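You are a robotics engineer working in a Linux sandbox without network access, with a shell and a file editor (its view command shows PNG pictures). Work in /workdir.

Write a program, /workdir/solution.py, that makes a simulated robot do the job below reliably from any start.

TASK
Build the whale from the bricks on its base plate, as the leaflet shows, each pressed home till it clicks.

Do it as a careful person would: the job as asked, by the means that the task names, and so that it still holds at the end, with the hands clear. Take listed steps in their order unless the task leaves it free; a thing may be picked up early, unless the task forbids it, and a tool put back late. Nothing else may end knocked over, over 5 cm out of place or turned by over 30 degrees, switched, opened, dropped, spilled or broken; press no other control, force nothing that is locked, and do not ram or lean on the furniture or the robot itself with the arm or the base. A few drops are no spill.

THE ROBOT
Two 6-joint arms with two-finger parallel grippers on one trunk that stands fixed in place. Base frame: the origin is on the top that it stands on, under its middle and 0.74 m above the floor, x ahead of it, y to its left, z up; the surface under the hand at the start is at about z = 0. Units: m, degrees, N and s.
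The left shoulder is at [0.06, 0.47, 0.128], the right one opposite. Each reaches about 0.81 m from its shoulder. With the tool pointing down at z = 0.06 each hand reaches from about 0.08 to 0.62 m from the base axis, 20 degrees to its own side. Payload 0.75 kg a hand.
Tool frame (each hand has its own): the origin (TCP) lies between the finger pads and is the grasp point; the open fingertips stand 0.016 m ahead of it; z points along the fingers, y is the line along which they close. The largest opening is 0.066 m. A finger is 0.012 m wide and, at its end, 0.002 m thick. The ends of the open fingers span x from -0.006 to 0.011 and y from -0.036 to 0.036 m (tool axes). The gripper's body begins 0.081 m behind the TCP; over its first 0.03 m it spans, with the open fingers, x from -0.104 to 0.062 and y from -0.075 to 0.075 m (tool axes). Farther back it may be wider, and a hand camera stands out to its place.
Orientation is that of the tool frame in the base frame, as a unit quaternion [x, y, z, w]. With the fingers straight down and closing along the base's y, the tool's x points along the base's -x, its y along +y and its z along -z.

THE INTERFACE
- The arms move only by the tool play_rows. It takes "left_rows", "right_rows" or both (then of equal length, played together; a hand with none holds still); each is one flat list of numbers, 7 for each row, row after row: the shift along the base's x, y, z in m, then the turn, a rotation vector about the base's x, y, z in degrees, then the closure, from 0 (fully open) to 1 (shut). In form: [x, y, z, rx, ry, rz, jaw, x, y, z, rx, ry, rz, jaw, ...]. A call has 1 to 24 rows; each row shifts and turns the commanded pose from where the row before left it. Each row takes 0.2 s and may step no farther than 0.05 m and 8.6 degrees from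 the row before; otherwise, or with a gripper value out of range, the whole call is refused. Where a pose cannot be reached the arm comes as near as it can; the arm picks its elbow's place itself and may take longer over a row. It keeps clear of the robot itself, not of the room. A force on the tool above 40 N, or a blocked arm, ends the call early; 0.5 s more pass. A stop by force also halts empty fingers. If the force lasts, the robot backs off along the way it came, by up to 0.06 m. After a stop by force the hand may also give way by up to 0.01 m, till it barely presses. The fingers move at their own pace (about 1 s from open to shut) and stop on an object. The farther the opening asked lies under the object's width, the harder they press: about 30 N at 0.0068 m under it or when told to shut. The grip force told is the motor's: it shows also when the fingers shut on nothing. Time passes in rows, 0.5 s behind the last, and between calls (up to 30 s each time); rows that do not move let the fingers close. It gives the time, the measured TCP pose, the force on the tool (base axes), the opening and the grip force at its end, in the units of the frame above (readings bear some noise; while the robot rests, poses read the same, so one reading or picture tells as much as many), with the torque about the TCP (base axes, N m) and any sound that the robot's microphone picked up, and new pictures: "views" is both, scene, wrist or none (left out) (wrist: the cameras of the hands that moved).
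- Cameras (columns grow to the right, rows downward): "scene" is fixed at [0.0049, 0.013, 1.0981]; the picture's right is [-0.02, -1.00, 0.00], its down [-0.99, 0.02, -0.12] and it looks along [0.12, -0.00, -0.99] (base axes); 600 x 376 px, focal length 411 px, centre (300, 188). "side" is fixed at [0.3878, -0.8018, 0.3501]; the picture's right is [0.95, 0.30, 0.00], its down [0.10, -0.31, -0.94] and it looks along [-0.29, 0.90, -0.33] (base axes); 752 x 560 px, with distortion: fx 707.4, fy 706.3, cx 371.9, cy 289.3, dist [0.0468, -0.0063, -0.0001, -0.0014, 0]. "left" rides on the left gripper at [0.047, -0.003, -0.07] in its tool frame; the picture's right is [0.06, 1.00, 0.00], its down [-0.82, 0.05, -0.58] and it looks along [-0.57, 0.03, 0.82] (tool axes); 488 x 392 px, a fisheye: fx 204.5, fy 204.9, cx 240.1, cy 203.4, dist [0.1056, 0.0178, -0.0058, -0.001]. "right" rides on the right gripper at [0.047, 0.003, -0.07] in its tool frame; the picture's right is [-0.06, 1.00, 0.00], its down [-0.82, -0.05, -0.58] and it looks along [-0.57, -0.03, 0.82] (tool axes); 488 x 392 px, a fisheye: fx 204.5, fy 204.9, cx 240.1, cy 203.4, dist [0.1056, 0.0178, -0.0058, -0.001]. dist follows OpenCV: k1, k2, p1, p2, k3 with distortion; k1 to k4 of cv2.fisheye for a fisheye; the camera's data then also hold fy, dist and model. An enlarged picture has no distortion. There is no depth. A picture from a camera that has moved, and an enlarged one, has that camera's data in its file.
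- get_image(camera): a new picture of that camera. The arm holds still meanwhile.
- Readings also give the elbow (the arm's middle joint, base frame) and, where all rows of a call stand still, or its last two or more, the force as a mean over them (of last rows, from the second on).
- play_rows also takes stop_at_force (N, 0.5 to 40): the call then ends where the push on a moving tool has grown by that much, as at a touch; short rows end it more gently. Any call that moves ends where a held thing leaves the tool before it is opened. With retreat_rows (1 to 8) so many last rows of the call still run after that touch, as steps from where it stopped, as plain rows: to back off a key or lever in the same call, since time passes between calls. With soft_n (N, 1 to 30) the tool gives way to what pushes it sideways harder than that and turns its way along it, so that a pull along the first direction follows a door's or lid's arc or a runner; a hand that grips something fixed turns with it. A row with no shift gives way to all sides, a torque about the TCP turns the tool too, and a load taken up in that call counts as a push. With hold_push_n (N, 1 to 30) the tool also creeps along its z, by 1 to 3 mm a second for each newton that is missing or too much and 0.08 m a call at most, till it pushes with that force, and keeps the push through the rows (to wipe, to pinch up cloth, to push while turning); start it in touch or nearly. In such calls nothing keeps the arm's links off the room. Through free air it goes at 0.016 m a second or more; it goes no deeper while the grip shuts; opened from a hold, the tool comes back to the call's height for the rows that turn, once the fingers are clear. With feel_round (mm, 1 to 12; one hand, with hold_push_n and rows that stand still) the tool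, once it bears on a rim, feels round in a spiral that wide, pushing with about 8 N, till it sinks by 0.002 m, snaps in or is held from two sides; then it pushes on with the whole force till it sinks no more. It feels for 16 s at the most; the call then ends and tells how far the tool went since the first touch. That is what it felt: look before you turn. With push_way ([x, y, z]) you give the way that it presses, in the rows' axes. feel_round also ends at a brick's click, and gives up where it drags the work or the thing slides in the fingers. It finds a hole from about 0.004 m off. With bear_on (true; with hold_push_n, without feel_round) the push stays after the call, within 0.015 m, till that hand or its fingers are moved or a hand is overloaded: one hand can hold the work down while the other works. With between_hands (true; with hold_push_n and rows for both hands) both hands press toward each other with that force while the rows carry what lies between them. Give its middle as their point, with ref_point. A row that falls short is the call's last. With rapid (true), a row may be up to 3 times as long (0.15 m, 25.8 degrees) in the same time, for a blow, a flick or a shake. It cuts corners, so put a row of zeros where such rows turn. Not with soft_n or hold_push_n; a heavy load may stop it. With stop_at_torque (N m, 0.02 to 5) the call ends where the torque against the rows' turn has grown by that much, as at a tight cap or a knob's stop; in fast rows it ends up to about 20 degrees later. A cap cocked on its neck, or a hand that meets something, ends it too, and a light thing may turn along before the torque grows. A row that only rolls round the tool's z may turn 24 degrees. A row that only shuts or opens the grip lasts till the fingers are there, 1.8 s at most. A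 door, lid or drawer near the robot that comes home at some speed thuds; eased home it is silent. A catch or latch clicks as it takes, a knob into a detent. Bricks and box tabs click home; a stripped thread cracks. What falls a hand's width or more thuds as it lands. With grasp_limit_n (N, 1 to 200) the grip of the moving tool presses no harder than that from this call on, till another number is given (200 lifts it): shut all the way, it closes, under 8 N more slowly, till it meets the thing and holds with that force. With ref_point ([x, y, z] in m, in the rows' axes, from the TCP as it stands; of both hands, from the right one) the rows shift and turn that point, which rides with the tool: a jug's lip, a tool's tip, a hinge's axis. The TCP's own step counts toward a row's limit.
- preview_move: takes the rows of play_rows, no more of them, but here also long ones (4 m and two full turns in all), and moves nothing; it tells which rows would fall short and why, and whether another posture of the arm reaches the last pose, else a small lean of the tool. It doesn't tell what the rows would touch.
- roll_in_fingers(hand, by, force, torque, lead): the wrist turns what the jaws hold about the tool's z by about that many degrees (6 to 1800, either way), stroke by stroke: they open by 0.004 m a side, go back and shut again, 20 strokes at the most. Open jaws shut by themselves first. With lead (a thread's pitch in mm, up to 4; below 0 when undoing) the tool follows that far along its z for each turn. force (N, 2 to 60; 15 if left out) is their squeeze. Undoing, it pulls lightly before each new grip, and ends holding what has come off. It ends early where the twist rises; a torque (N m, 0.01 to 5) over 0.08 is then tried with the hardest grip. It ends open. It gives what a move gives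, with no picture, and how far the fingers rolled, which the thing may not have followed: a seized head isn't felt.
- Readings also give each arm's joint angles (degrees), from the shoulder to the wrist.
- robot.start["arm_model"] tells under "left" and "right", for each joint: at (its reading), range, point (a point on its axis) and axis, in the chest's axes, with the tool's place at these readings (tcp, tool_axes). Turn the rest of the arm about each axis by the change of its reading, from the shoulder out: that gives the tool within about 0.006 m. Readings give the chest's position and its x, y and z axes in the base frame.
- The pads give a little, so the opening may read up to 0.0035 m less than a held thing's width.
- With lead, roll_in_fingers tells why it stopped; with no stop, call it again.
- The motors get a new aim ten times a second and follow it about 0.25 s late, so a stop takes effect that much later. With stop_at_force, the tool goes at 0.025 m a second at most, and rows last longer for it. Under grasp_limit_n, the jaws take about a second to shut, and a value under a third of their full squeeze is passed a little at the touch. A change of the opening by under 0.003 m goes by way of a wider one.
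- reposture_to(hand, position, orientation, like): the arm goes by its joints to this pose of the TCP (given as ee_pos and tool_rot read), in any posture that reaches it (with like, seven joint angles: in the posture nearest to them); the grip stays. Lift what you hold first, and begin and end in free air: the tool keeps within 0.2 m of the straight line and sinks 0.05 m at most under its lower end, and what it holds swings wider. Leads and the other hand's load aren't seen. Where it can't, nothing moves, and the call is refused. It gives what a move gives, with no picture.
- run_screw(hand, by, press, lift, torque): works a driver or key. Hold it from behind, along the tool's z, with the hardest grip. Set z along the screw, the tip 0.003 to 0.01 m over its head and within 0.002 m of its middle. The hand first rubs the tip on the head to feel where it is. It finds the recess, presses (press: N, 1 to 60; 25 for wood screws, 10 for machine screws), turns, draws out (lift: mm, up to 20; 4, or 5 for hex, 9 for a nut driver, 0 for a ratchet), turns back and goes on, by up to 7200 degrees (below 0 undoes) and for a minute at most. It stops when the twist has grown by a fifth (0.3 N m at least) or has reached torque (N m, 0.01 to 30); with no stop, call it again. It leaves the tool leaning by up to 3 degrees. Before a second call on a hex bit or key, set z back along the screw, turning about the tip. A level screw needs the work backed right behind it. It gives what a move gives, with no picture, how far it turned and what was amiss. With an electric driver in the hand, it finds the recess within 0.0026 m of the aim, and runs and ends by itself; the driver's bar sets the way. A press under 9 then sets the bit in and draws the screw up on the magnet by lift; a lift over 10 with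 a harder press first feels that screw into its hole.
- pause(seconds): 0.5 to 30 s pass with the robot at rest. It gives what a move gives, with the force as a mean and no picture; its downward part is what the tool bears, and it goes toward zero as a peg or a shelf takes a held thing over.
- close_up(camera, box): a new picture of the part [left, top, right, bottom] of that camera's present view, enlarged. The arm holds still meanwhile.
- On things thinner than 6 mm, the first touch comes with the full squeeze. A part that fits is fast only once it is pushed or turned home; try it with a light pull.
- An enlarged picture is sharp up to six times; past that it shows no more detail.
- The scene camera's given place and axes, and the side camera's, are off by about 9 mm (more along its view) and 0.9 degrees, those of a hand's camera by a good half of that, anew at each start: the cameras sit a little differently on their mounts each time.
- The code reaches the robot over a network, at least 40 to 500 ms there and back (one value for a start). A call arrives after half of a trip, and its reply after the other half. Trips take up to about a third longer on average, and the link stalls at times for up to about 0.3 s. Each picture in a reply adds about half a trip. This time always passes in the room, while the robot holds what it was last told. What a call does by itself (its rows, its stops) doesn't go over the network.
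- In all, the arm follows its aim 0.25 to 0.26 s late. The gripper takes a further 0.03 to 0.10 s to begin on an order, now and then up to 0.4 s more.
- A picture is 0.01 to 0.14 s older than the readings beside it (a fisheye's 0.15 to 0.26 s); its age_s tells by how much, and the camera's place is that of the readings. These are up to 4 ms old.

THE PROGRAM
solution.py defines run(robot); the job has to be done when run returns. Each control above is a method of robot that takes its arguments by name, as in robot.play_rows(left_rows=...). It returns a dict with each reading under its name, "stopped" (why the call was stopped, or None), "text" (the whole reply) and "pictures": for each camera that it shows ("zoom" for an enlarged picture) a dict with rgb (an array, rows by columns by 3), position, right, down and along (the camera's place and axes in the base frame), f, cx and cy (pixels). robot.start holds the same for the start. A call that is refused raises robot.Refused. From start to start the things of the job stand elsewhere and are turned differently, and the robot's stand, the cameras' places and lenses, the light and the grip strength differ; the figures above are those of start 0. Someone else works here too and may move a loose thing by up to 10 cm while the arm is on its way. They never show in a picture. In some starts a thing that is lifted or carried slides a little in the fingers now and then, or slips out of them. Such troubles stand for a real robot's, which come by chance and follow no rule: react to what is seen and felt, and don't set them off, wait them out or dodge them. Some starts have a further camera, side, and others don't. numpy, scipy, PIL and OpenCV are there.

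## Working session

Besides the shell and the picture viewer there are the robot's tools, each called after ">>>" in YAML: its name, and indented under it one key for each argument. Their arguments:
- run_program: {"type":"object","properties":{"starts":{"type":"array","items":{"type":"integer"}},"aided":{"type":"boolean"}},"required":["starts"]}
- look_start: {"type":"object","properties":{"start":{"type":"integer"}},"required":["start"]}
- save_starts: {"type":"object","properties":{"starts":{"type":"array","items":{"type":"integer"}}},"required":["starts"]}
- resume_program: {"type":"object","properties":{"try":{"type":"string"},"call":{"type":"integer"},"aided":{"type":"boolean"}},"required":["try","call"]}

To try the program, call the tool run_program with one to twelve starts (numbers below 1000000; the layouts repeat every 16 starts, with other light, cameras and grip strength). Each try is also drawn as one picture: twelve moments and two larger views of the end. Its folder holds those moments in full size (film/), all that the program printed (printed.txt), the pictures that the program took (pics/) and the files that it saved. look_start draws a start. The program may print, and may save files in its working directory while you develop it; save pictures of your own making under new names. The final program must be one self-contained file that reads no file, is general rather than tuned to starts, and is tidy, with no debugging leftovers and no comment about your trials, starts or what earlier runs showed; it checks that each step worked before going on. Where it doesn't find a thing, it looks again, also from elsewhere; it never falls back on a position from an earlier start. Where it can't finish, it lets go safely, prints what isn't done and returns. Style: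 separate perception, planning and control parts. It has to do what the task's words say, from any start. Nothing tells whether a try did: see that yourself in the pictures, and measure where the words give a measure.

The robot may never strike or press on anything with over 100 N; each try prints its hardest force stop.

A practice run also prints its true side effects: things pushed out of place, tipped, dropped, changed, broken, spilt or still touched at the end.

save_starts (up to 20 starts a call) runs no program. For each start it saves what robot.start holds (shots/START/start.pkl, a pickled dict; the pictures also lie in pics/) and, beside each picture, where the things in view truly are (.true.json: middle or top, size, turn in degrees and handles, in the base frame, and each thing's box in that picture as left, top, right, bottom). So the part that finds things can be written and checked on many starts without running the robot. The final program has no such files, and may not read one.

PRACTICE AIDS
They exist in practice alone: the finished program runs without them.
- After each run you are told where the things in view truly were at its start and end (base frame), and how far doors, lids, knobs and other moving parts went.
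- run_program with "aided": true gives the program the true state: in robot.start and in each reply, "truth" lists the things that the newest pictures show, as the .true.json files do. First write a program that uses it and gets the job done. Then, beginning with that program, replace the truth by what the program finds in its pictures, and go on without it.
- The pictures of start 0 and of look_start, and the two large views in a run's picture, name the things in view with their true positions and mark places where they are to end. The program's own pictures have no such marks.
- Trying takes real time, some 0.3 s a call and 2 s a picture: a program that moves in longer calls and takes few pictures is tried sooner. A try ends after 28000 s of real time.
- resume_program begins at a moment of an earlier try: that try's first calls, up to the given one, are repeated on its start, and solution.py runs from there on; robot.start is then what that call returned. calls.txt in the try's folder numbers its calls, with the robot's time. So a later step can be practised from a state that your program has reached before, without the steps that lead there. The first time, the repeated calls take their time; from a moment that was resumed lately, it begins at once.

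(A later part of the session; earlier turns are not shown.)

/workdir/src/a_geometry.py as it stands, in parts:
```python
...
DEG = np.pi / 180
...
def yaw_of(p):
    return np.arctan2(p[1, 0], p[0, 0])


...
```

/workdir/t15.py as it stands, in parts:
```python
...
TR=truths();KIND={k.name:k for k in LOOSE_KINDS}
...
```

```bash
cd /workdir; python3 - <<'EOF'
from t15 import *
for k,parts in TR.items():
    for name,P in parts:
        x,y=P[:2,3]
        for sy in (.47,-.47):
            r=np.hypot(x-.06,y-sy)
            if r<.2: print(k,name,P[:2,3].round(3),'r %.3f'%r,'twist %.0f'%((yaw_of(P)/DEG-np.degrees(np.arctan2(y-sy,x-.06))+90)%180-90))
EOF
cat t11.py
```

```text
0 blue sloped brick [0.23 0.47] r 0.168 twist -90
1 light blue round brick [0.15 0.33] r 0.167 twist 71
1 white round plate [ 0.12 -0.29] r 0.192 twist -26
2 blue sloped brick [0.17 0.37] r 0.146 twist -73
3 blue sloped brick [0.22 0.54] r 0.175 twist 45
5 grey 2x6 plate [ 0.16 -0.35] r 0.159 twist 12
5 grey 2x4 plate [0.23 0.4 ] r 0.190 twist 9
6 blue 2x4 brick [ 0.18 -0.35] r 0.171 twist 39
6 blue sloped brick [0.25 0.44] r 0.197 twist 14
8 blue sloped brick [0.21 0.47] r 0.146 twist 3
9 white 2x4 brick [0.24 0.48] r 0.180 twist 1
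10 white 2x3 brick [0.25 0.47] r 0.192 twist -41
11 blue 2x4 plate [0.21 0.49] r 0.157 twist 61
13 white round plate [ 0.23 -0.43] r 0.175 twist 67
15 light blue round brick [0.18 0.32] r 0.197 twist 63
from dev import *
import json
def truth_table(k):
    T=[]
    files=[pickle.load(open(f,'rb')) for f in glob.glob(f'runs/017_start{k+16}/log.pkl')]
    things=[t for L in files for t in L['truth']+L['start']['truth']]
    for f in glob.glob(f'shots/{k}/pics/*.true.json'): things+=json.load(open(f))['things']
    for t in things:
        if all(np.hypot(*(np.array(t['centre'][:2])-u['centre'][:2]))>.01 or t['name']!=u['name'] for u in T): T.append(t)
    S=pickle.load(open(f'shots/{k}/start.pkl','rb'))
    tb=Table()
    b=[t for t in T if 'board' in t['name']]
    tb.board=flat_pose(*b[0]['centre'][:2],0,b[0]['yaw']*DEG) if b else upright(find_board(Picture(S['pictures']['scene']))[0],0)
    for t in T:
        if 'base' in t['name']: tb.base=flat_pose(*t['centre'][:2],.008,t['yaw']*DEG)
        elif any(w in t['name'] for w in ('brick','plate')): tb.note(kind_of(t['name']),flat_pose(*t['centre'][:2],t['foot_top_z'][0],t['yaw']*DEG))
    return tb,[Reach(Chain(S,s)) for s in ('left','right')]
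if __name__=='__main__':
  for k in range(16):
    tb,R=truth_table(k);t0=time.time();opts=[]
    for _ in range(2):
        tb.base=tb.base@flat_pose(0,0,0,np.pi);P=Planner(tb,R);opts.append((sum(min(P.best_seater(s)[0],20) for s in LEAFLET),tb.base))
    tb.base=min(opts,key=lambda o:o[0])[1];o='%2d n%d %.1f:'%(k,len(tb.loose),min(o[0] for o in opts))
    sh=Planner(tb,R).better_place_for_base(LEAFLET,.03)
    if sh is not None: o+=str(sh*1e3);tb.base=pose(sh)@tb.base
    o+='%.1f'%max(Planner(tb,R).best_seater(s)[0] for s in LEAFLET)
    for s in LEAFLET:
        P=Planner(tb,R);c=[p for p in tb.loose if p.kind is s.kind]
        if not c: o+=' none';tb.built.append(s);continue
        p=c[0];pl=P.fetching(s,p,R,1.3,.002)
        if pl is None: o+=' [BLOCKED %s]'%s.kind.name
        else:
            room=pl[1].fit_in(tb.standing(p.pose),low_obstacles(tb,R,p))
            o+=' %s%s%s'%('LR'[R.index(pl[0])],'' if pl[2] else '>' if pl[1].plain else '>!','' if room>.005 else '(%.1f)'%(room*1e3))
            tb.forget(p)
            if not pl[2]:
                P=Planner(tb,R);f=P.free_spot(s,pl[1].tips,pl[0],P.best_seater(s)[1],p.pose[:3,3])
                if f is None: o+='NOSPOT'
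        tb.forget(p);tb.built.append(s)
    print(o,'t%.0f'%(time.time()-t0))
```

```bash
cd /workdir; sed -n '76,232p' src/a_geometry.py
```

```text
# =============================================================================
# The parts
# =============================================================================

PITCH = 16 * MM
BRICK_H = 19.2 * MM
PLATE_H = 6.4 * MM
STUD_H = 4.2 * MM
STUD_R = 4.8 * MM
HOLE_R = 2.9 * MM
SLOPE_LIP = 7.0 * MM
SEAM = 0.25 * MM


class Shape:
    """A part's form. Origin: middle of its foot; x: its length; a slope falls towards +x."""

    def __init__(self, columns, rows, height, form="box"):
        self.columns, self.rows, self.height, self.form = columns, rows, height, form
        self.half = np.array([columns, rows]) * PITCH / 2 - SEAM
        self.symmetry = 2 * np.pi if form == "slope" else np.pi / 2 if columns == rows else np.pi
        self.studs = PITCH * np.array([(i - (columns - 1) / 2, j - (rows - 1) / 2)
                                       for i in range(1 if form == "slope" else columns)
                                       for j in range(rows)])
        a, b = self.half
        if form == "round":
            angles = np.arange(24) * np.pi / 12
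            ring = a * np.c_[np.cos(angles), np.sin(angles)]
            self.outline = ring
            self.corners = np.r_[np.c_[ring, np.zeros(24)], np.c_[ring, np.full(24, height)]]
            self.planes = np.r_[np.c_[ring / a, np.zeros(24), np.full(24, a)],
                                [[0, 0, 1, height], [0, 0, -1, 0]]]
            self.lines = []
            return
        section = [(-a, 0), (a, 0), (a, height), (-a, height)]
        if form == "slope":
            section[2:3] = [(a, SLOPE_LIP), (0, height)]
        n = len(section)
        self.outline = np.array([(-a, -b), (a, -b), (a, b), (-a, b)])
        self.corners = np.array([(x, y, z) for y in (-b, b) for x, z in section])
        planes, self.lines = [], []
        for k in range(n):
            p, q = self.corners[k], self.corners[(k + 1) % n]
            normal = unit((q[2] - p[2], 0, p[0] - q[0]))
            planes.append(np.r_[normal, normal @ p])
            across = np.array([0, 2 * b, 0])
            self.lines += [(p, q, k, n), (p + across, q + across, k, n + 1), (p, p + across, k, (k - 1) % n)]
        self.planes = np.array(planes + [(0, -1, 0, b), (0, 1, 0, b)])

    def edges(self, eye, spacing):
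        """Points on the edges that face the eye, their tangents and their kind (0 body, 1 hole, 2 stud)."""
        points, tangents, kinds = [], [], []

        def add(p, t, kind):
            points.append(p)
            tangents.append(np.broadcast_to(t, p.shape))
            kinds.append(np.full(len(p), kind))

        facing = self.planes[:, :3] @ eye > self.planes[:, 3]
        for p, q, one, other in self.lines:
            if facing[one] or facing[other]:
                count = max(2, int(np.linalg.norm(q - p) / spacing))
                add(p + ((np.arange(count) + 0.5) / count)[:, None] * (q - p), unit(q - p), 0)
        if self.form == "round":
            radial, along = circle(int(2 * np.pi * self.half[0] / spacing))
            near = radial @ eye > self.half[0]
            for level, seen in ((self.height, near | facing[-2]), (0, near | facing[-1])):
                add(radial[seen] * self.half[0] + (0, 0, level), along[seen], 0)
        if eye[2] > self.height + STUD_H:
            radial, along = circle(max(10, int(2 * np.pi * HOLE_R / spacing)))
            centres = np.c_[self.studs, np.full(len(self.studs), self.height)]
            near = (unit((eye - centres) * (1, 1, 0)) @ radial.T).ravel()
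            centres = np.repeat(centres, len(radial), 0)
            radial, along = (np.tile(v, (len(self.studs), 1)) for v in (radial, along))
            add(centres + radial * HOLE_R + (0, 0, STUD_H), along, 1)
            add((centres + radial * STUD_R)[near > 0.1], along[near > 0.1], 2)
            add((centres + radial * (STUD_R - 0.1 * MM) + (0, 0, STUD_H - 0.4 * MM))[near < -0.1],
                along[near < -0.1], 2)
        return np.concatenate(points), np.concatenate(tangents), np.concatenate(kinds)

    def hides(self, eye, points, margin=-0.2 * MM):
        """Which of the points this part, grown by the margin, hides from the eye."""
        hidden = convex_hides(self.planes, eye, points, margin)
        top = self.height + STUD_H + margin
        low = np.flatnonzero(~hidden & (points[:, 2] < top - 0.3 * MM))
        if len(low) and eye[2] > top:
            p = points[low]
            slant = (eye - p)[:, :2] / (eye[2] - p[:, 2:])
            start = p[:, :2] + slant * np.maximum(self.height - p[:, 2:], 0)
            run = p[:, :2] + slant * (top - p[:, 2:]) - start
            offset = self.studs[None] - start[:, None]
            share = np.clip((offset * run[:, None]).sum(2) / ((run ** 2).sum(1)[:, None] + 1e-12), 0, 1)
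            gap = ((offset - share[..., None] * run[:, None]) ** 2).sum(2)
            hidden[low] = gap.min(1) < (STUD_R + margin) ** 2
        return hidden


def circle(count):
    angles = (np.arange(count) + 0.5) * 2 * np.pi / count
    c, s, zero = np.cos(angles), np.sin(angles), np.zeros(count)
    return np.c_[c, s, zero], np.c_[-s, c, zero]


def ring_round(shape, margin=0.0, spacing=6 * MM):
    """Points round the foot of a part, at a margin from it."""
    if shape.form == "round":
        return circle(int(2 * np.pi * shape.half[0] / spacing))[0] * (shape.half[0] + margin)
    corners = np.c_[shape.outline + margin * np.sign(shape.outline), np.zeros(4)]
    return np.concatenate([np.linspace(p, q, int(np.linalg.norm(q - p) / spacing), endpoint=False)
                           for p, q in zip(corners, np.roll(corners, 1, 0))])


def convex_hides(planes, eye, points, margin):
    """Which sight lines from the points to the eye cross the solid planes[:, :3] @ p <= planes[:, 3]."""
    room = planes[:, 3] + margin - points @ planes[:, :3].T
    rate = (eye - points) @ planes[:, :3].T
    share = room / np.where(np.abs(rate) < 1e-12, 1e-12, rate)
    enter = np.where(rate < 0, share, 0).max(1)
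    leave = np.where(rate >= 0, share, 1).min(1)
    return np.maximum(enter, 0) < np.minimum(leave, 1)


class Body:
    """Parts that are fixed to each other: a list of (shape, pose in the body's frame)."""

    def __init__(self, members):
        self.members = list(members)

    def hides(self, eye, points, margin=-0.2 * MM):
        hidden = np.zeros(len(points), bool)
        for shape, place in self.members:
            back = inverse(place)
            hidden[~hidden] = shape.hides(apply(back, eye), apply(back, points[~hidden]), margin)
        return hidden

    def edges(self, eye, spacing):
        found = []
        for shape, place in self.members:
            p, t, kind = shape.edges(apply(inverse(place), eye), spacing)
            found.append((apply(place, p), t @ place[:3, :3].T, kind))
        points, tangents, kinds = (np.concatenate(x) for x in zip(*found))
        seen = ~self.hides(eye, points + unit(eye - points) * 0.1 * MM)
        return points[seen], tangents[seen], kinds[seen]

    def corners(self):
        return np.concatenate([apply(place, shape.corners) for shape, place in self.members])

    def studs(self):
        """The feet of all studs, covered or not."""
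        return np.concatenate([apply(place, np.c_[shape.studs, np.full(len(shape.studs), shape.height)])
                               for shape, place in self.members])


def single(shape):
    return Body([(shape, np.eye(4))])
```

```bash
cd /workdir && wc -l src/*.py && cat build.sh && cat ov0.py && cat ov.py && cat ed.py
```

```text
   299 src/a_geometry.py
   181 src/b_fit.py
   166 src/c_hand.py
   366 src/d_scan.py
   119 src/e_table.py
   368 src/f_plan.py
   240 src/g_arm.py
   630 src/h_build.py
    26 src/z_debug.py
  2395 total
#!/bin/bash
cd /workdir
if [ "$1" = final ]; then cat src/[a-y]_*.py | grep -v '#DBG$' > solution.py
else cat src/[a-z]_*.py $1 > solution.py; fi
python3 -m py_compile solution.py && wc -l solution.py
STATE["until"]=1500; STATE["most"]=7
SEED_DROPS = False
STATE["until"]=1700; STATE["most"]=16
DROPS = {0: (0, 0), 2: (1.5, 2), 3: (0, 0), 4: (-5, 0), 6: (4, 0), 7: (0, 0), 8: (0, 4), 10: (0, 13), 11: (2, 1)}
_look = Builder.look_down_on
def _drop(self, arm, grip):
    base = _look(self, arm, grip)
    k = len(self.table.built)
    if arm.load is not None and k in DROPS:
        dx, dy = DROPS.pop(k)
        if dx or dy:
            goal = base @ pose((dx * MM, dy * MM, 0)) @ grip
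            arm.follow([raised(goal, arm.tips[2, 3] - goal[2, 3])])
        log("DROP", show(inverse(base @ LEAFLET[k].seat) @ arm.tips @ arm.held))
        load, arm.load = arm.load, None
        arm.grip(36 * MM); arm.load = load; arm.grip(0.0)
    return base
if SEED_DROPS: Builder.look_down_on = _drop
def sub(f,*pairs):
    f='/workdir/src/'+f;s=open(f).read()
    for a,b in zip(pairs[::2],pairs[1::2]):
        assert s.count(a)==1,(f,s.count(a),a)
        s=s.replace(a,b)
    open(f,'w').write(s)
def between(f,a,b,new):
    f='/workdir/src/'+f;s=open(f).read();i=s.index(a);j=s.index(b,i+1) if b else len(s)
    open(f,'w').write(s[:i]+new+s[j:])
```

```bash
cd /workdir && cat src/h_build.py
```

```text
# =============================================================================
# Control: the job
# =============================================================================

def surroundings(place, shape, margin):
    """The corners of a box round a part."""
    low, high = np.r_[-shape.half - margin, 0], np.r_[shape.half + margin, shape.height + STUD_H]
    return apply(place, list(itertools.product(*zip(low, high))))


def studs_under(table, step):
    """The studs that the step's part is to grip, in its seat's frame."""
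    studs = apply(inverse(step.seat), table.assembly.studs())
    return studs[(np.abs(studs) < np.r_[step.kind.shape.half, MM]).all(1)]


def finger_room(table, tips):
    """How far the fingertips, at that pose in the base plate's frame, stay above the studs next to them."""
    ends = apply(tips, [(x, y, 0) for x in (-TIP_HALF, TIP_HALF) for y in (-20 * MM, 20 * MM)])
    offsets = ends[:, None] - (table.assembly.studs() + (0, 0, STUD_H))
    return offsets[np.linalg.norm(offsets[..., :2], axis=2) < 10 * MM, 2].min(initial=np.inf)


def lie_of(shape, place):
    """How a part lies at `place` in its seat's frame: how far it is aside, and how high."""
    lies = place @ flat_pose(0, 0, 0, wrap(yaw_of(place), shape.symmetry) - yaw_of(place))
    feet = np.c_[shape.outline, np.zeros(len(shape.outline))] * 0.75
    log("lies", show(difference(lies, np.eye(4))), "aside %.2f" % (np.linalg.norm((apply(lies, feet) - feet)[:, :2], axis=1).max() / MM))  #DBG
    return np.linalg.norm((apply(lies, feet) - feet)[:, :2], axis=1).max(), lies[2, 3]


def side_step(table, step):
    """A shift in the base plate's frame that keeps the step's part off its neighbour while it comes down."""
    for other in table.built:
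        way = step.seat[0, 3] - other.seat[0, 3]
        beside = other.seat[2, 3] + other.kind.shape.height > step.seat[2, 3] + MM
        lengths = [np.abs(apply(s.seat, s.kind.shape.corners)[:, 0] - s.seat[0, 3]).max() for s in (step, other)]
        if beside and abs(way) < sum(lengths) + 3 * MM:
            return pose((np.sign(way) * 3 * MM, 0, 0))
    return np.eye(4)


class Builder:
    """Builds the whale step by step, checking each move with the cameras."""

    ATTEMPTS = 6
    RELAY_COST = 1.3
    LOOKOUTS = [(0.07, 0.24), (0.22, 0.47), (0.13, 0.07), (0.24, 0.26), (0.4, 0.46), (0.36, 0.22), (0.28, 0.05)]
    RESTING, ENTERED = STUD_H + 0.1 * MM, STUD_H - 0.5 * MM

    def __init__(self, robot):
        self.robot, self.ear = robot, Ear()
        self.arms = {arm.reach: arm for arm in (Arm(robot, "left", self.ear), Arm(robot, "right", self.ear))}
        self.table = Table()
        self.at_work = None
        self.wanted_room = Planner.LEAST_ROOM
        self.on_studs, self.lost_at = False, None

    @property
    def planner(self):
        return Planner(self.table, list(self.arms))

    def persist(self, action, *arguments):
        """Do something, and try again after a setback."""
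        for attempt in range(self.ATTEMPTS):
            try:
                if attempt:
                    self.recover()
                return action(*arguments)
            except Setback as setback:
                print("Setback:", setback)
                log("SETBACK", setback)  #DBG
                STATE["setbacks"] += 1  #DBG
                if STATE["setbacks"] >= STATE["most"]: break  #DBG
        raise Setback("too many setbacks")

    def build(self):
        for arm in self.arms.values():
            self.park(arm)
        self.persist(self.get_bearings)
        self.persist(self.sweep, 0.85, lambda: sum(part.known for part in self.table.loose) >= len(LEAFLET))
        for step in LEAFLET:
            log("==== STEP", len(self.table.built), step.kind.name)  #DBG
            self.wanted_room = Planner.LEAST_ROOM
            self.lost_at, self.ear.clicked = None, False
            self.persist(self.add, step)
            self.table.built.append(step)
            save()  #DBG

    # --- getting about -------------------------------------------------------

    def park(self, arm):
        goal = hand_down(0.3, 1.02 * arm.reach.shoulder[1], 0.2, 0.0)
        if self.at_work is arm:
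            self.travel(arm, goal)
            self.at_work = None
        elif np.linalg.norm(difference(goal, arm.tips)[:3]) > 0.03:
            arm.follow([raised(arm.tips, max(0.2 - arm.tips[2, 3], 0)), goal])

    def travel(self, arm, goal):
        if self.at_work not in (None, arm):
            self.park(self.at_work)
        self.at_work = arm
        log("travel", arm.side, show(goal))  #DBG
        if STATE["clock"] > STATE["until"]: save(); raise SystemExit  #DBG
        arm.follow(self.planner.route(arm.reach, arm.tips, goal, arm.outline()), 0.045)
        if np.linalg.norm(difference(goal, arm.tips)[:3]) > 20 * MM:
            raise Setback("the %s hand did not get where it was sent" % arm.side)

    def recover(self):
        """Get the hand free and empty, and see what lies under it."""
        arm, table = self.at_work, self.table
        if arm is None:
            return
        load, arm.load = arm.load, None
        arm.relax()
        arm.grip((1 - arm.closure) * OPEN_WIDTH)
        if load is not None and arm.grips_a_part and not self.on_studs:
            arm.load = load
            arm.rise(25 * MM)
            return self.put_down(arm, next(step for step in LEAFLET if step.kind is load), arm.reach)
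        if arm.closure == 1 and arm.opening > 4 * MM:
            self.let_go(arm, max(arm.opening + 4 * MM, 38 * MM))
        arm.rise(max(LOOSE_TOP + Planner.HOVER - arm.tips[2, 3], 15 * MM))
        arm.grip(OPEN_WIDTH)
        if load is not None:
            self.lost_at = arm.tips[:3, 3]
        known = [part for part in table.loose if part.kind is load and part.score > Sighting.CLEAR]
        self.scan(arm)
        if sum(part.kind is load and part.score > Sighting.CLEAR for part in table.loose) > len(known):
            self.lost_at = None

    # --- taking stock --------------------------------------------------------

    def overhead_picture(self):
        """The scene camera's picture, with the work area put together from enlarged tiles."""
        zoom = 4
        data = dict(self.robot.get_image(camera="scene")["pictures"]["scene"])
        whole = Picture(data)
        mosaic = cv2.resize(whole.rgb, None, fx=zoom, fy=zoom, interpolation=cv2.INTER_CUBIC)
        area = np.array([(x, y, 0) for x in np.arange(-0.06, 0.53, 0.02) for y in np.arange(-0.52, 0.6, 0.02)])
        pixels = whole.project(apply(inverse(whole.frame), area))
        size = whole.size // zoom
        for corner in np.unique(pixels[whole.contains(pixels)] // size, axis=0).astype(int) * size:
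            box = np.r_[corner, np.minimum(corner + size, whole.size)]
            tile = self.robot.close_up(camera="scene", box=box.tolist())["pictures"]["zoom"]["rgb"]
            piece = mosaic[box[1] * zoom:box[3] * zoom, box[0] * zoom:box[2] * zoom]
            tile = cv2.resize(tile, piece.shape[1::-1])
            piece[:] = np.clip(tile * (piece.mean((0, 1)) / np.maximum(tile.mean((0, 1)), 1)), 0, 255)
        data.update({key: data[key] * zoom for key in ("f", "fy", "cx", "cy") if key in data}, rgb=mosaic)
        return Picture(data)

    def survey(self):
        """Map the table from above, with both arms out of the way."""
        if self.at_work is not None:
            self.park(self.at_work)
        self.table.see_from_above(self.overhead_picture())
        for arm in self.arms.values():
            if self.table.base is None:
                self.table.see_from_above(Picture(self.robot.get_image(camera=arm.side)["pictures"][arm.side]))
        if self.table.base is None:
            raise Setback("the base plate is not to be seen")

    def choose_heading(self):
        """The bare base plate is alike from both ends: point the whale so that its seats are easiest to reach."""
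        options = []
        for _ in range(2):
            self.table.base = self.table.base @ flat_pose(0, 0, 0, np.pi)
            planner = self.planner
            options.append((sum(min(planner.best_seater(step)[0], 20) for step in LEAFLET), self.table.base))
        self.table.base = min(options, key=lambda option: option[0])[1]
        log("heading", [o[0] for o in options], show(self.table.base))  #DBG

    def get_bearings(self):
        """Map the table and calibrate the arms, so that all three cameras see the base plate at one place."""
        table, arms, places = self.table, list(self.arms.values()), []
        self.survey()
        self.choose_heading()
        from_above = table.base
        for arm in arms:
            self.find_fingers(arm)
            track = object()
            for side in (-1, 1):
                self.view_base(arm, side * 25 * DEG, side * 40 * MM, track)
            places.append(table.base)
        if not (alike(*places, 50 * MM, 9 * DEG) and alike(table.base, from_above, 65 * MM, 9 * DEG)):
            raise Setback("the base plate has moved")
        swings = np.array([np.cross((0, 0, 1), table.base[:3, 3] - arm.reach.shoulder) for arm in arms])
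        turns = np.linalg.solve(swings[:, :2].T * (1, -1), difference(places[1], places[0])[:2])
        for arm, turn in zip(arms, turns):
            arm.calibration.offsets[0] += turn * arm.chain.axes[0, 2]
        table.base = nudged(table.base, turns[1] * np.r_[swings[1], 0, 0, 1])
        table.correct_overview(difference(table.base, from_above))
        log("bearings", turns / DEG, show(difference(places[1], places[0])), show(difference(table.base, from_above)))  #DBG

    def find_fingers(self, arm):
        """Measure where the hand's camera sits, by a look at the fingers against the plain board."""
        side, best = np.sign(arm.reach.shoulder[1]), 0.0
        for along, turn in ((0.3, 0), (0.2, 15), (0.26, -15)):
            self.travel(arm, hand_down(*apply(self.table.board, (-side * along, -0.02, 0.1)), (turn - side * 90) * DEG))
            mount, score = arm.find_own_fingers()
            if score > best:
                arm.mount, best = mount, score
            if best > 0.9:
                break
        if best < 0.6:
            raise Setback("the %s camera does not show its fingers" % arm.side)
        arm.set_opening(OPEN_WIDTH)

    def view_base(self, arm, turn=0.0, aside=0.0, track=None):
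        """Find the base plate from a height at which the hand's camera shows all of it; returns the picture."""
        table = self.table
        height = max(0.1, apply(table.base, table.assembly.corners())[:, 2].max() + 0.06)
        tips = hand_down(*table.base[:2, 3], height, arm.reach.bearing(table.base[:3, 3]) + turn)
        tips[:3, 3] = arm.reach.towards(apply(tips, (0.02, aside, 0)), 40 * MM)
        self.travel(arm, tips)
        picture = arm.look(surroundings(table.base, BASE_PLATE.shape, 60 * MM))
        fit = table.see_base(picture, arm.covers(2 * MM), FAIR_FIT - 0.12 * (self.lost_at is not None))
        if fit is None:
            self.survey()
            raise Setback("the base plate is not where it was")
        table.base = table.standing(arm.learn_from(fit, track, Board.FLOOR))
        picture.frame = arm.camera
        log("calib %.2f" % fit.score, fit.rivalled, show(table.base), arm.calibration.offsets / DEG)  #DBG
        return picture

    def scan(self, arm, radius=0.13):
        """Map what lies round the hand."""
        picture = arm.look()
        if arm.load is not None:
            self.measure_grip(arm, picture)
        middle = arm.tips[:3, 3]
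        for part in self.table.see_from_hand(picture, arm.covers(2 * MM), middle, radius):
            part.inspected = part.whole and part.distance(middle) < 0.06

    def sweep(self, most_seen, done):
        """Scan the places of which the overhead camera sees at most that share, the worst first, till done."""
        overview, lookouts = self.table.overview, []
        for reach, (x, y) in itertools.product(self.arms, self.LOOKOUTS):
            point = np.array([x, y * np.sign(reach.shoulder[1]), 0.13])
            near = np.linalg.norm(overview.points[..., :2] - point[:2], axis=2) < 0.09
            lookouts.append((overview.bare[near].mean(), reach, point))
        for seen, reach, point in sorted(lookouts, key=lambda lookout: lookout[0]):
            if done() or seen > most_seen:
                return
            planner = self.planner
            views = [hand_down(*point, yaw) for yaw in np.arange(-180, 180, 45) * DEG]
            self.arms[reach].set_opening(OPEN_WIDTH)
            self.travel(self.arms[reach], min(views, key=lambda tips: planner.strain(reach, tips)))
            self.scan(self.arms[reach], 0.17)

    def search(self, kind):
        """Look for a missing part from above, then with the hands."""
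        self.survey()
        self.sweep(1.0, lambda: self.table.candidates(kind))
        if not self.table.candidates(kind):
            self.lost_at = self.table.base[:3, 3]
            raise Setback("no %s is to be found" % kind.name)

    def bring_base_into_reach(self):
        """Drag the base plate a little if the arms can hardly reach the seats that are left."""
        steps = LEAFLET[len(self.table.built):]
        shift = self.planner.better_place_for_base(steps, 45 * MM)
        reach, tips = (None, None) if shift is None else self.planner.dragging(shift)
        if reach is None:
            return
        log("drag base", shift / MM)  #DBG
        arm, grip = self.arms[reach], inverse(self.table.base) @ tips
        arm.set_opening(OPEN_WIDTH)
        self.look_down_on(arm, grip)
        tips = self.table.base @ grip
        arm.grip(0.0)
        arm.follow([raised(tips, arm.tips[2, 3] - tips[2, 3]), raised(tips, STUD_H + 4 * MM)], 10 * MM)
        arm.hop(tips, 2.0)
        arm.drag(shift, 3.0)
        arm.relax()
        self.table.base = pose(shift) @ self.table.base
        arm.set_opening(0.0)
        arm.rise(20 * MM)
        arm.set_opening(OPEN_WIDTH)
        self.look_down_on(arm, grip)

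    # --- fetching a part -----------------------------------------------------

    def add(self, step):
        """Fetch the step's part, seat it and check it; after a setback, go on from where the part is."""
        if self.lost_at is not None and self.retrieve(step):
            return
        self.bring_base_into_reach()
        arm = self.fetch(step)
        base = self.seat(arm, step)
        if not self.press_home(arm, step, base):
            raise Setback("the %s is not seated" % step.kind.name)

    def fetch(self, step):
        """Returns the arm that now holds the step's part; the other arm brings the part nearer if need be."""
        for relays in range(4):
            arm, part, grasp, direct = self.find(step, self.RELAY_COST * 4 ** relays)
            self.take(arm, step.kind, upright(part.pose), grasp)
            if direct:
                return arm
            self.put_down(arm, step, self.planner.best_seater(step)[1])
< truncated lines 305-354 >
...2, 3] + 50 * MM)
        picture = arm.look(surroundings(table.base, BASE_PLATE.shape, 30 * MM))
        fit = table.see_base(picture, arm.covers(2 * MM), FAIR_FIT - 0.12)
        if fit is not None:
            table.base = table.standing(picture.frame @ fit.pose)
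            yield arm, picture
        for turn in (-35 * DEG, 35 * DEG):
            yield arm, self.view_base(arm, turn)

    def find_fallen(self, step):
        """The pose of the step's part if it lies tipped over on the table or anyhow on the whale; else None."""
        table, kind = self.table, step.kind
        spots = [part.pose[:3, 3] for part in table.loose
                 if part.score < Sighting.CLEAR and colour_distance(part.tint, kind.colour) < 4]
        spots = sorted(spots + [table.base[:3, 3], self.lost_at], key=lambda spot: np.linalg.norm((spot - self.lost_at)[:2]))
        while spots:
            for arm, picture in self.views_of(spots[0], step):
                place = table.see_stray(picture, arm.covers(2 * MM), kind, spots[0])
                if place is not None:
                    return place
            spots = [spot for spot in spots if np.linalg.norm((spot - spots[0])[:2]) > 0.06]
        return None

    def retrieve(self, step):
        """Deal with a part that has gone astray: press it home if it lies on its seat (True), else lay it down flat."""
        table, shape = self.table, step.kind.shape
        place = self.find_fallen(step)
        if place is None:
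            self.lost_at = None
            return self.ear.clicked
        table.forget(*table.parts_near(place[:3, 3], table.SAME_PLACE))
        aside, height = lie_of(shape, inverse(table.base @ step.seat) @ place)
        over = apply(place, shape.corners)[:, 2].max() + 25 * MM
        if aside < 2.5 * MM and height < self.RESTING + 3 * MM:
            if self.press_home(self.go_over_seat(step, over), step, table.base):
                return True
        way = self.planner.rescuing(shape, place)
        if way is None:
            raise Setback("the fallen %s can't be taken" % step.kind.name)
        reach, grasp = way
        arm = self.go_over(reach, place @ grasp.tips, over)
        self.take(arm, step.kind, place, grasp, flat=False)
        self.put_down(arm, step, self.planner.best_seater(step)[1])
        return False

    def take(self, arm, kind, place, grasp, flat=True):
        """Take the part that lies at `place`, after a last look at it from close by."""
        table, goal = self.table, place @ grasp.tips
        over = raised(goal, apply(place, kind.shape.corners)[:, 2].max() + STUD_H + 8 * MM - goal[2, 3])
        level = raised(goal, arm.tips[2, 3] - goal[2, 3])
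        arm.set_opening(grasp.opening)
        if abs(wrap(hand_yaw(goal) - hand_yaw(arm.tips))) > 20 * DEG:
            self.travel(arm, level)
        arm.follow([level, over], 15 * MM)

        picture = arm.look(surroundings(place, kind.shape, 8 * MM))
        hidden = cover(*arm.covers(), (table.assembly, inverse(picture.frame) @ table.base, -1 * MM))
        if flat:
            fit = fit_standing(picture, kind.body, place, kind.shape.height, 7 * MM, np.arange(-6, 7, 3) * DEG, hidden, 0.6 * MM)
        else:
            fit = fit_near(picture, kind, [inverse(picture.frame) @ place], hidden)
        shot("take", picture, (kind.body, fit))  #DBG
        log("take %.2f" % fit.score, show(difference(arm.camera @ fit.pose, place)), arm.calibration.offsets / DEG)  #DBG
        if fit.score < FAIR_FIT:
            raise Setback("the %s is no longer where it was" % kind.name)
        place = upright(arm.learn_from(fit, floor=floor_at(table.board, place[:3, 3]))) if flat else arm.camera @ fit.pose
        goal = place @ grasp.tips
        arm.follow([raised(goal, arm.tips[2, 3] - goal[2, 3]), goal], 8 * MM)
        slack = 0.9 * MM if kind.shape.height < BRICK_H else 2 * MM
        for blocked in (6 * MM, 2.5 * MM, 2.5 * MM):
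            miss = difference(arm.tips, goal)
            if miss[2] > blocked or (np.linalg.norm(miss[:2]) < 2 * MM and abs(miss[2]) < slack):
                break
            arm.trim(goal)
        if arm.tips[2, 3] - goal[2, 3] > 2.5 * MM:
            self.wanted_room += 1.5 * MM
            raise Setback("the fingers don't get down beside the %s" % kind.name)

        arm.grip(0.0)
        log("grip %.1f" % (arm.opening / MM), show(difference(goal, arm.tips)))  #DBG
        if not arm.grips_a_part:
            raise Setback("the fingers missed the %s" % kind.name)
        arm.load, arm.held = kind, inverse(arm.tips) @ place
        arm.held[1, 3] = inverse(grasp.tips)[1, 3]
        self.on_studs, self.lost_at = False, None
        table.forget(*table.parts_near(place[:3, 3], table.SAME_PLACE))
        arm.rise(22 * MM)
        self.measure_grip(arm)

    def measure_grip(self, arm, picture=None):
        """See how the part sits in the fingers; it may have slid."""
        kind = arm.load
        if picture is None:
            picture = arm.look(surroundings(arm.tips @ arm.held, kind.shape, 8 * MM))
        swings = [pose(rotation=rot((0, angle * DEG, 0))) for angle in (0, -14, 14, -28, 28)]
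        fit = fit_near(picture, kind, [inverse(arm.mount) @ swing @ arm.held for swing in swings], cover(*arm.covers()[:1]))
        shot("held", picture, (kind.body, fit))  #DBG
        log("  held %.2f" % fit.score, "slid", show(difference(arm.mount @ fit.pose, arm.held)), "at", (arm.mount @ fit.pose)[:3, 3] / MM)  #DBG
        if fit.score < FAIR_FIT - 0.07:
            raise Setback("the %s is not to be seen in the fingers" % kind.name)
        arm.held = arm.mount @ fit.pose

    def put_down(self, arm, step, taker):
        """Lay the held part where the arm with the reach `taker` can take it again."""
        kind, table = arm.load, self.table
        for _ in range(4):
            grip = laying(kind.shape, arm.held)
            place = self.planner.free_spot(step, grip, arm.reach, taker, arm.tips[:3, 3])
            if place is None:
                break
            log("put down", show(place))  #DBG
            self.travel(arm, raised(place @ grip, LOOSE_TOP + HEADROOM - place[2, 3]))
            self.scan(arm)
            grip = laying(kind.shape, arm.held)
            if self.planner.room_for(kind.shape, place, grip) < 3 * MM:
                continue
            goal = place @ grip
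            arm.follow([raised(goal, arm.tips[2, 3] - goal[2, 3]), raised(goal, 3 * MM)], 10 * MM)
            if arm.tips[2, 3] - goal[2, 3] < 8 * MM:
                arm.press(2.0, max(arm.tips[2, 3] - goal[2, 3], 0))
            if arm.tips[2, 3] - goal[2, 3] < 3.5 * MM:
                table.note(kind, upright(arm.tips @ arm.held, place[2, 3]))
                return self.let_go(arm, 44 * MM)
            table.note(None, place)
            arm.relax()
            arm.rise(25 * MM)
        raise Setback("there is no room to put the %s down" % kind.name)

    def let_go(self, arm, opening):
        arm.load = None
        arm.relax()
        arm.grip(opening)
        arm.rise(26 * MM)

    # --- seating a part ------------------------------------------------------

    def look_down_on(self, arm, grip):
        """Bring the hand over the pose `grip` in the base plate's frame, and see where the base plate is."""
        table = self.table
        for _ in range(4):
            expected, goal = table.base, table.base @ grip
            if self.planner.strain(arm.reach, goal) == np.inf:
                raise Setback("the base plate is out of reach")
            lift = Obstacles(assembly_boxes(table)).lift_over(apply(goal, arm.outline()), 20 * MM)
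            self.travel(arm, raised(goal, max(lift + HEADROOM, 20 * MM)))
            picture = arm.look(surroundings(expected, BASE_PLATE.shape, 15 * MM))
            if arm.load is not None:
                self.measure_grip(arm, picture)
            fit = table.see_base(picture, arm.covers())
            if fit is None:
                self.survey()
                continue
            base = arm.learn_from(fit, floor=Board.FLOOR)
            table.base = table.standing(base)
            log("hover %.2f" % fit.score, fit.rivalled, show(difference(base, expected)), arm.calibration.offsets / DEG)  #DBG
            if fit.rivalled and not alike(base, expected, 7 * MM):
                self.view_base(arm)
            elif alike(base @ grip, goal, 20 * MM, 10 * DEG):
                return base
        raise Setback("the base plate is not where it was")

    def measure_base(self, arm, picture, base, covers):
        """The base plate's pose, from a picture that shows it close to `base`."""
        assembly, hidden = self.table.assembly, cover(*covers)
        fit = fit_edges(picture, assembly, inverse(picture.frame) @ base, information_of(8 * MM, 3 * DEG), hidden)
        if fit.score < 0.5:
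            level = assembly.corners()[:, 2].mean()
            fit = max(fit, fit_standing(picture, assembly, base, level, 7 * MM, np.arange(-2, 3, 2) * DEG, hidden),
                      key=lambda item: item.score)
        shot("seat", picture, (assembly, fit))  #DBG
        log("  base %.2f" % fit.score, "moved", show(difference(picture.frame @ fit.pose, base)))  #DBG
        if fit.score < FAIR_FIT:
            raise Setback("the base plate is not where it was")
        self.table.base = self.table.standing(picture.frame @ fit.pose)
        return picture.frame @ fit.pose

    def seat(self, arm, step):
        """Set the part lightly on the studs till it is seen to lie right, then press it home and let go.

        Where the fingers would jam between the studs beside the part, it is only set on. Returns the base plate's pose.
        """
        table, shape = self.table, step.kind.shape
        seat = self.planner.seating(arm.reach, step, inverse(arm.held))[1]
        base = self.look_down_on(arm, seat @ inverse(arm.held))
        presses, just_pressed = 0, False
        for _ in range(20):
            aside, height = lie_of(shape, inverse(base @ seat) @ arm.tips @ arm.held)
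            rest = base @ seat @ pose((0, 0, self.RESTING)) @ inverse(arm.held)
            room = finger_room(table, seat @ inverse(arm.held))
            self.on_studs = entered = height < self.ENTERED and aside < 2 * MM
            if entered and (self.ear.clicked or presses == 2):
                break
            if not entered and (room < -3.4 * MM or self.planner.strain(arm.reach, rest) == np.inf):
                raise Setback("the %s has slid too far in the fingers" % step.kind.name)
            if (entered and room > 0) or (aside < 0.6 * MM and height < self.RESTING + 0.6 * MM and not just_pressed):
                self.on_studs = True
                if room <= 0:
                    arm.press(4.5, 0.0)
                    break
                arm.press(33 if entered and just_pressed else min(7 + 2.8 * len(studs_under(table, step)), 30), max(height, 0))
                presses, just_pressed = presses + entered, True
                if self.ear.clicked:
                    break
            elif height < 12 * MM and tilt_of(inverse(rest) @ arm.tips_at(arm.trimmed(rest, arm.joints))) < 1.6 * DEG:
                arm.hop(rest, 3.0)
                just_pressed = False
            else:
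                self.come_close(arm, rest, base @ side_step(table, step) @ inverse(base))
                just_pressed = False
            picture = arm.look(surroundings(base @ seat, shape, 22 * MM))
            self.measure_grip(arm, picture)
            base = self.measure_base(arm, picture, base, arm.covers())
        else:
            raise Setback("the %s does not find its studs" % step.kind.name)
        self.lost_at = arm.tips[:3, 3]
        self.let_go(arm, 39 * MM)
        return base

    def come_close(self, arm, rest, aside):
        """Go to just above `rest`, shifted aside, and leaning so that the wrist's last step sets the hand upright."""
        goal = arm.tips_at(arm.trimmed(raised(aside @ rest, 3.5 * MM), arm.joints_for(rest, arm.joints)))
        clear = raised(arm.tips, max(goal[2, 3] + 3 * MM - arm.tips[2, 3], 0))
        arm.follow([clear, raised(goal, clear[2, 3] - goal[2, 3]), goal], 8 * MM)

    def press_home(self, arm, step, base):
        """Push on the part's studs till it is seen to be down and has clicked. False if it does not lie on its seat."""
        kind, shape, studs = step.kind, step.kind.shape, studs_under(self.table, step)
        for pushes in range(4):
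            picture = arm.look(surroundings(base @ step.seat, shape, 22 * MM))
            back = inverse(picture.frame)
            base = self.measure_base(arm, picture, base, arm.covers() + [(kind.body, back @ base @ step.seat, 3 * MM)])
            hidden = cover(*arm.covers(), (self.table.assembly, back @ base, -0.3 * MM))
            fit = fit_near(picture, kind, [back @ base @ step.seat @ pose((0, 0, 0 if self.ear.clicked else 2 * MM))], hidden)
            shot("sure", picture, (kind.body, fit))  #DBG
            lies = inverse(base @ step.seat) @ picture.frame @ fit.pose
            gap = apply(lies, studs)[:, 2].max()
            there = fit.score > FAIR_FIT - 0.07 and lie_of(shape, lies)[0] < 2.5 * MM and gap > -3 * MM
            log("SURE %.2f" % fit.score, "gap %.1f" % (gap / MM), "click", self.ear.clicked)  #DBG
            if self.ear.clicked and (gap < 1.6 * MM or pushes or not there):
                return True
            if not there or (pushes > 1 and gap > 3 * MM):
                return False
            if pushes == 3:
                print("The %s is down, but no click was heard." % kind.name)
                return True
            middle = np.r_[np.clip(studs.mean(0)[:2], shape.studs.min(0), shape.studs.max(0)), shape.height + STUD_H]
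            top = hand_down(*apply(base @ step.seat @ lies, middle), hand_yaw(arm.tips))
            arm.grip(PITCH - TIP_THICK)
            arm.follow([raised(top, arm.tips[2, 3] - top[2, 3]), raised(top, 4 * MM)], 8 * MM)
            arm.hop(top, 3.0)
            arm.press(min(14 + 2 * len(studs) + 6 * pushes, 33), max(lies[2, 3], 0))
            arm.relax()
            arm.rise(16 * MM)
            arm.grip(44 * MM)

    def finish(self):
        """Put down what is still held and take the hand away."""
        arm = self.at_work
        if arm is not None:
            if arm.load is not None:
                self.persist(self.recover)
            self.park(arm)


def run(robot):
    builder = Builder(robot)
    for stage in (builder.build, builder.finish):
        try:
            stage()
        except Exception as trouble:
            print("Stopped:", trouble)
            if not isinstance(trouble, Setback): import traceback; print(traceback.format_exc()[-900:])  #DBG
        finally:  #DBG
            save()  #DBG
    left = [step.kind.name for step in LEAFLET[len(builder.table.built):]]
    print("Not placed: " + ", ".join(left) if left else "The whale is built.")
    print("clock", STATE["clock"])  #DBG
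```

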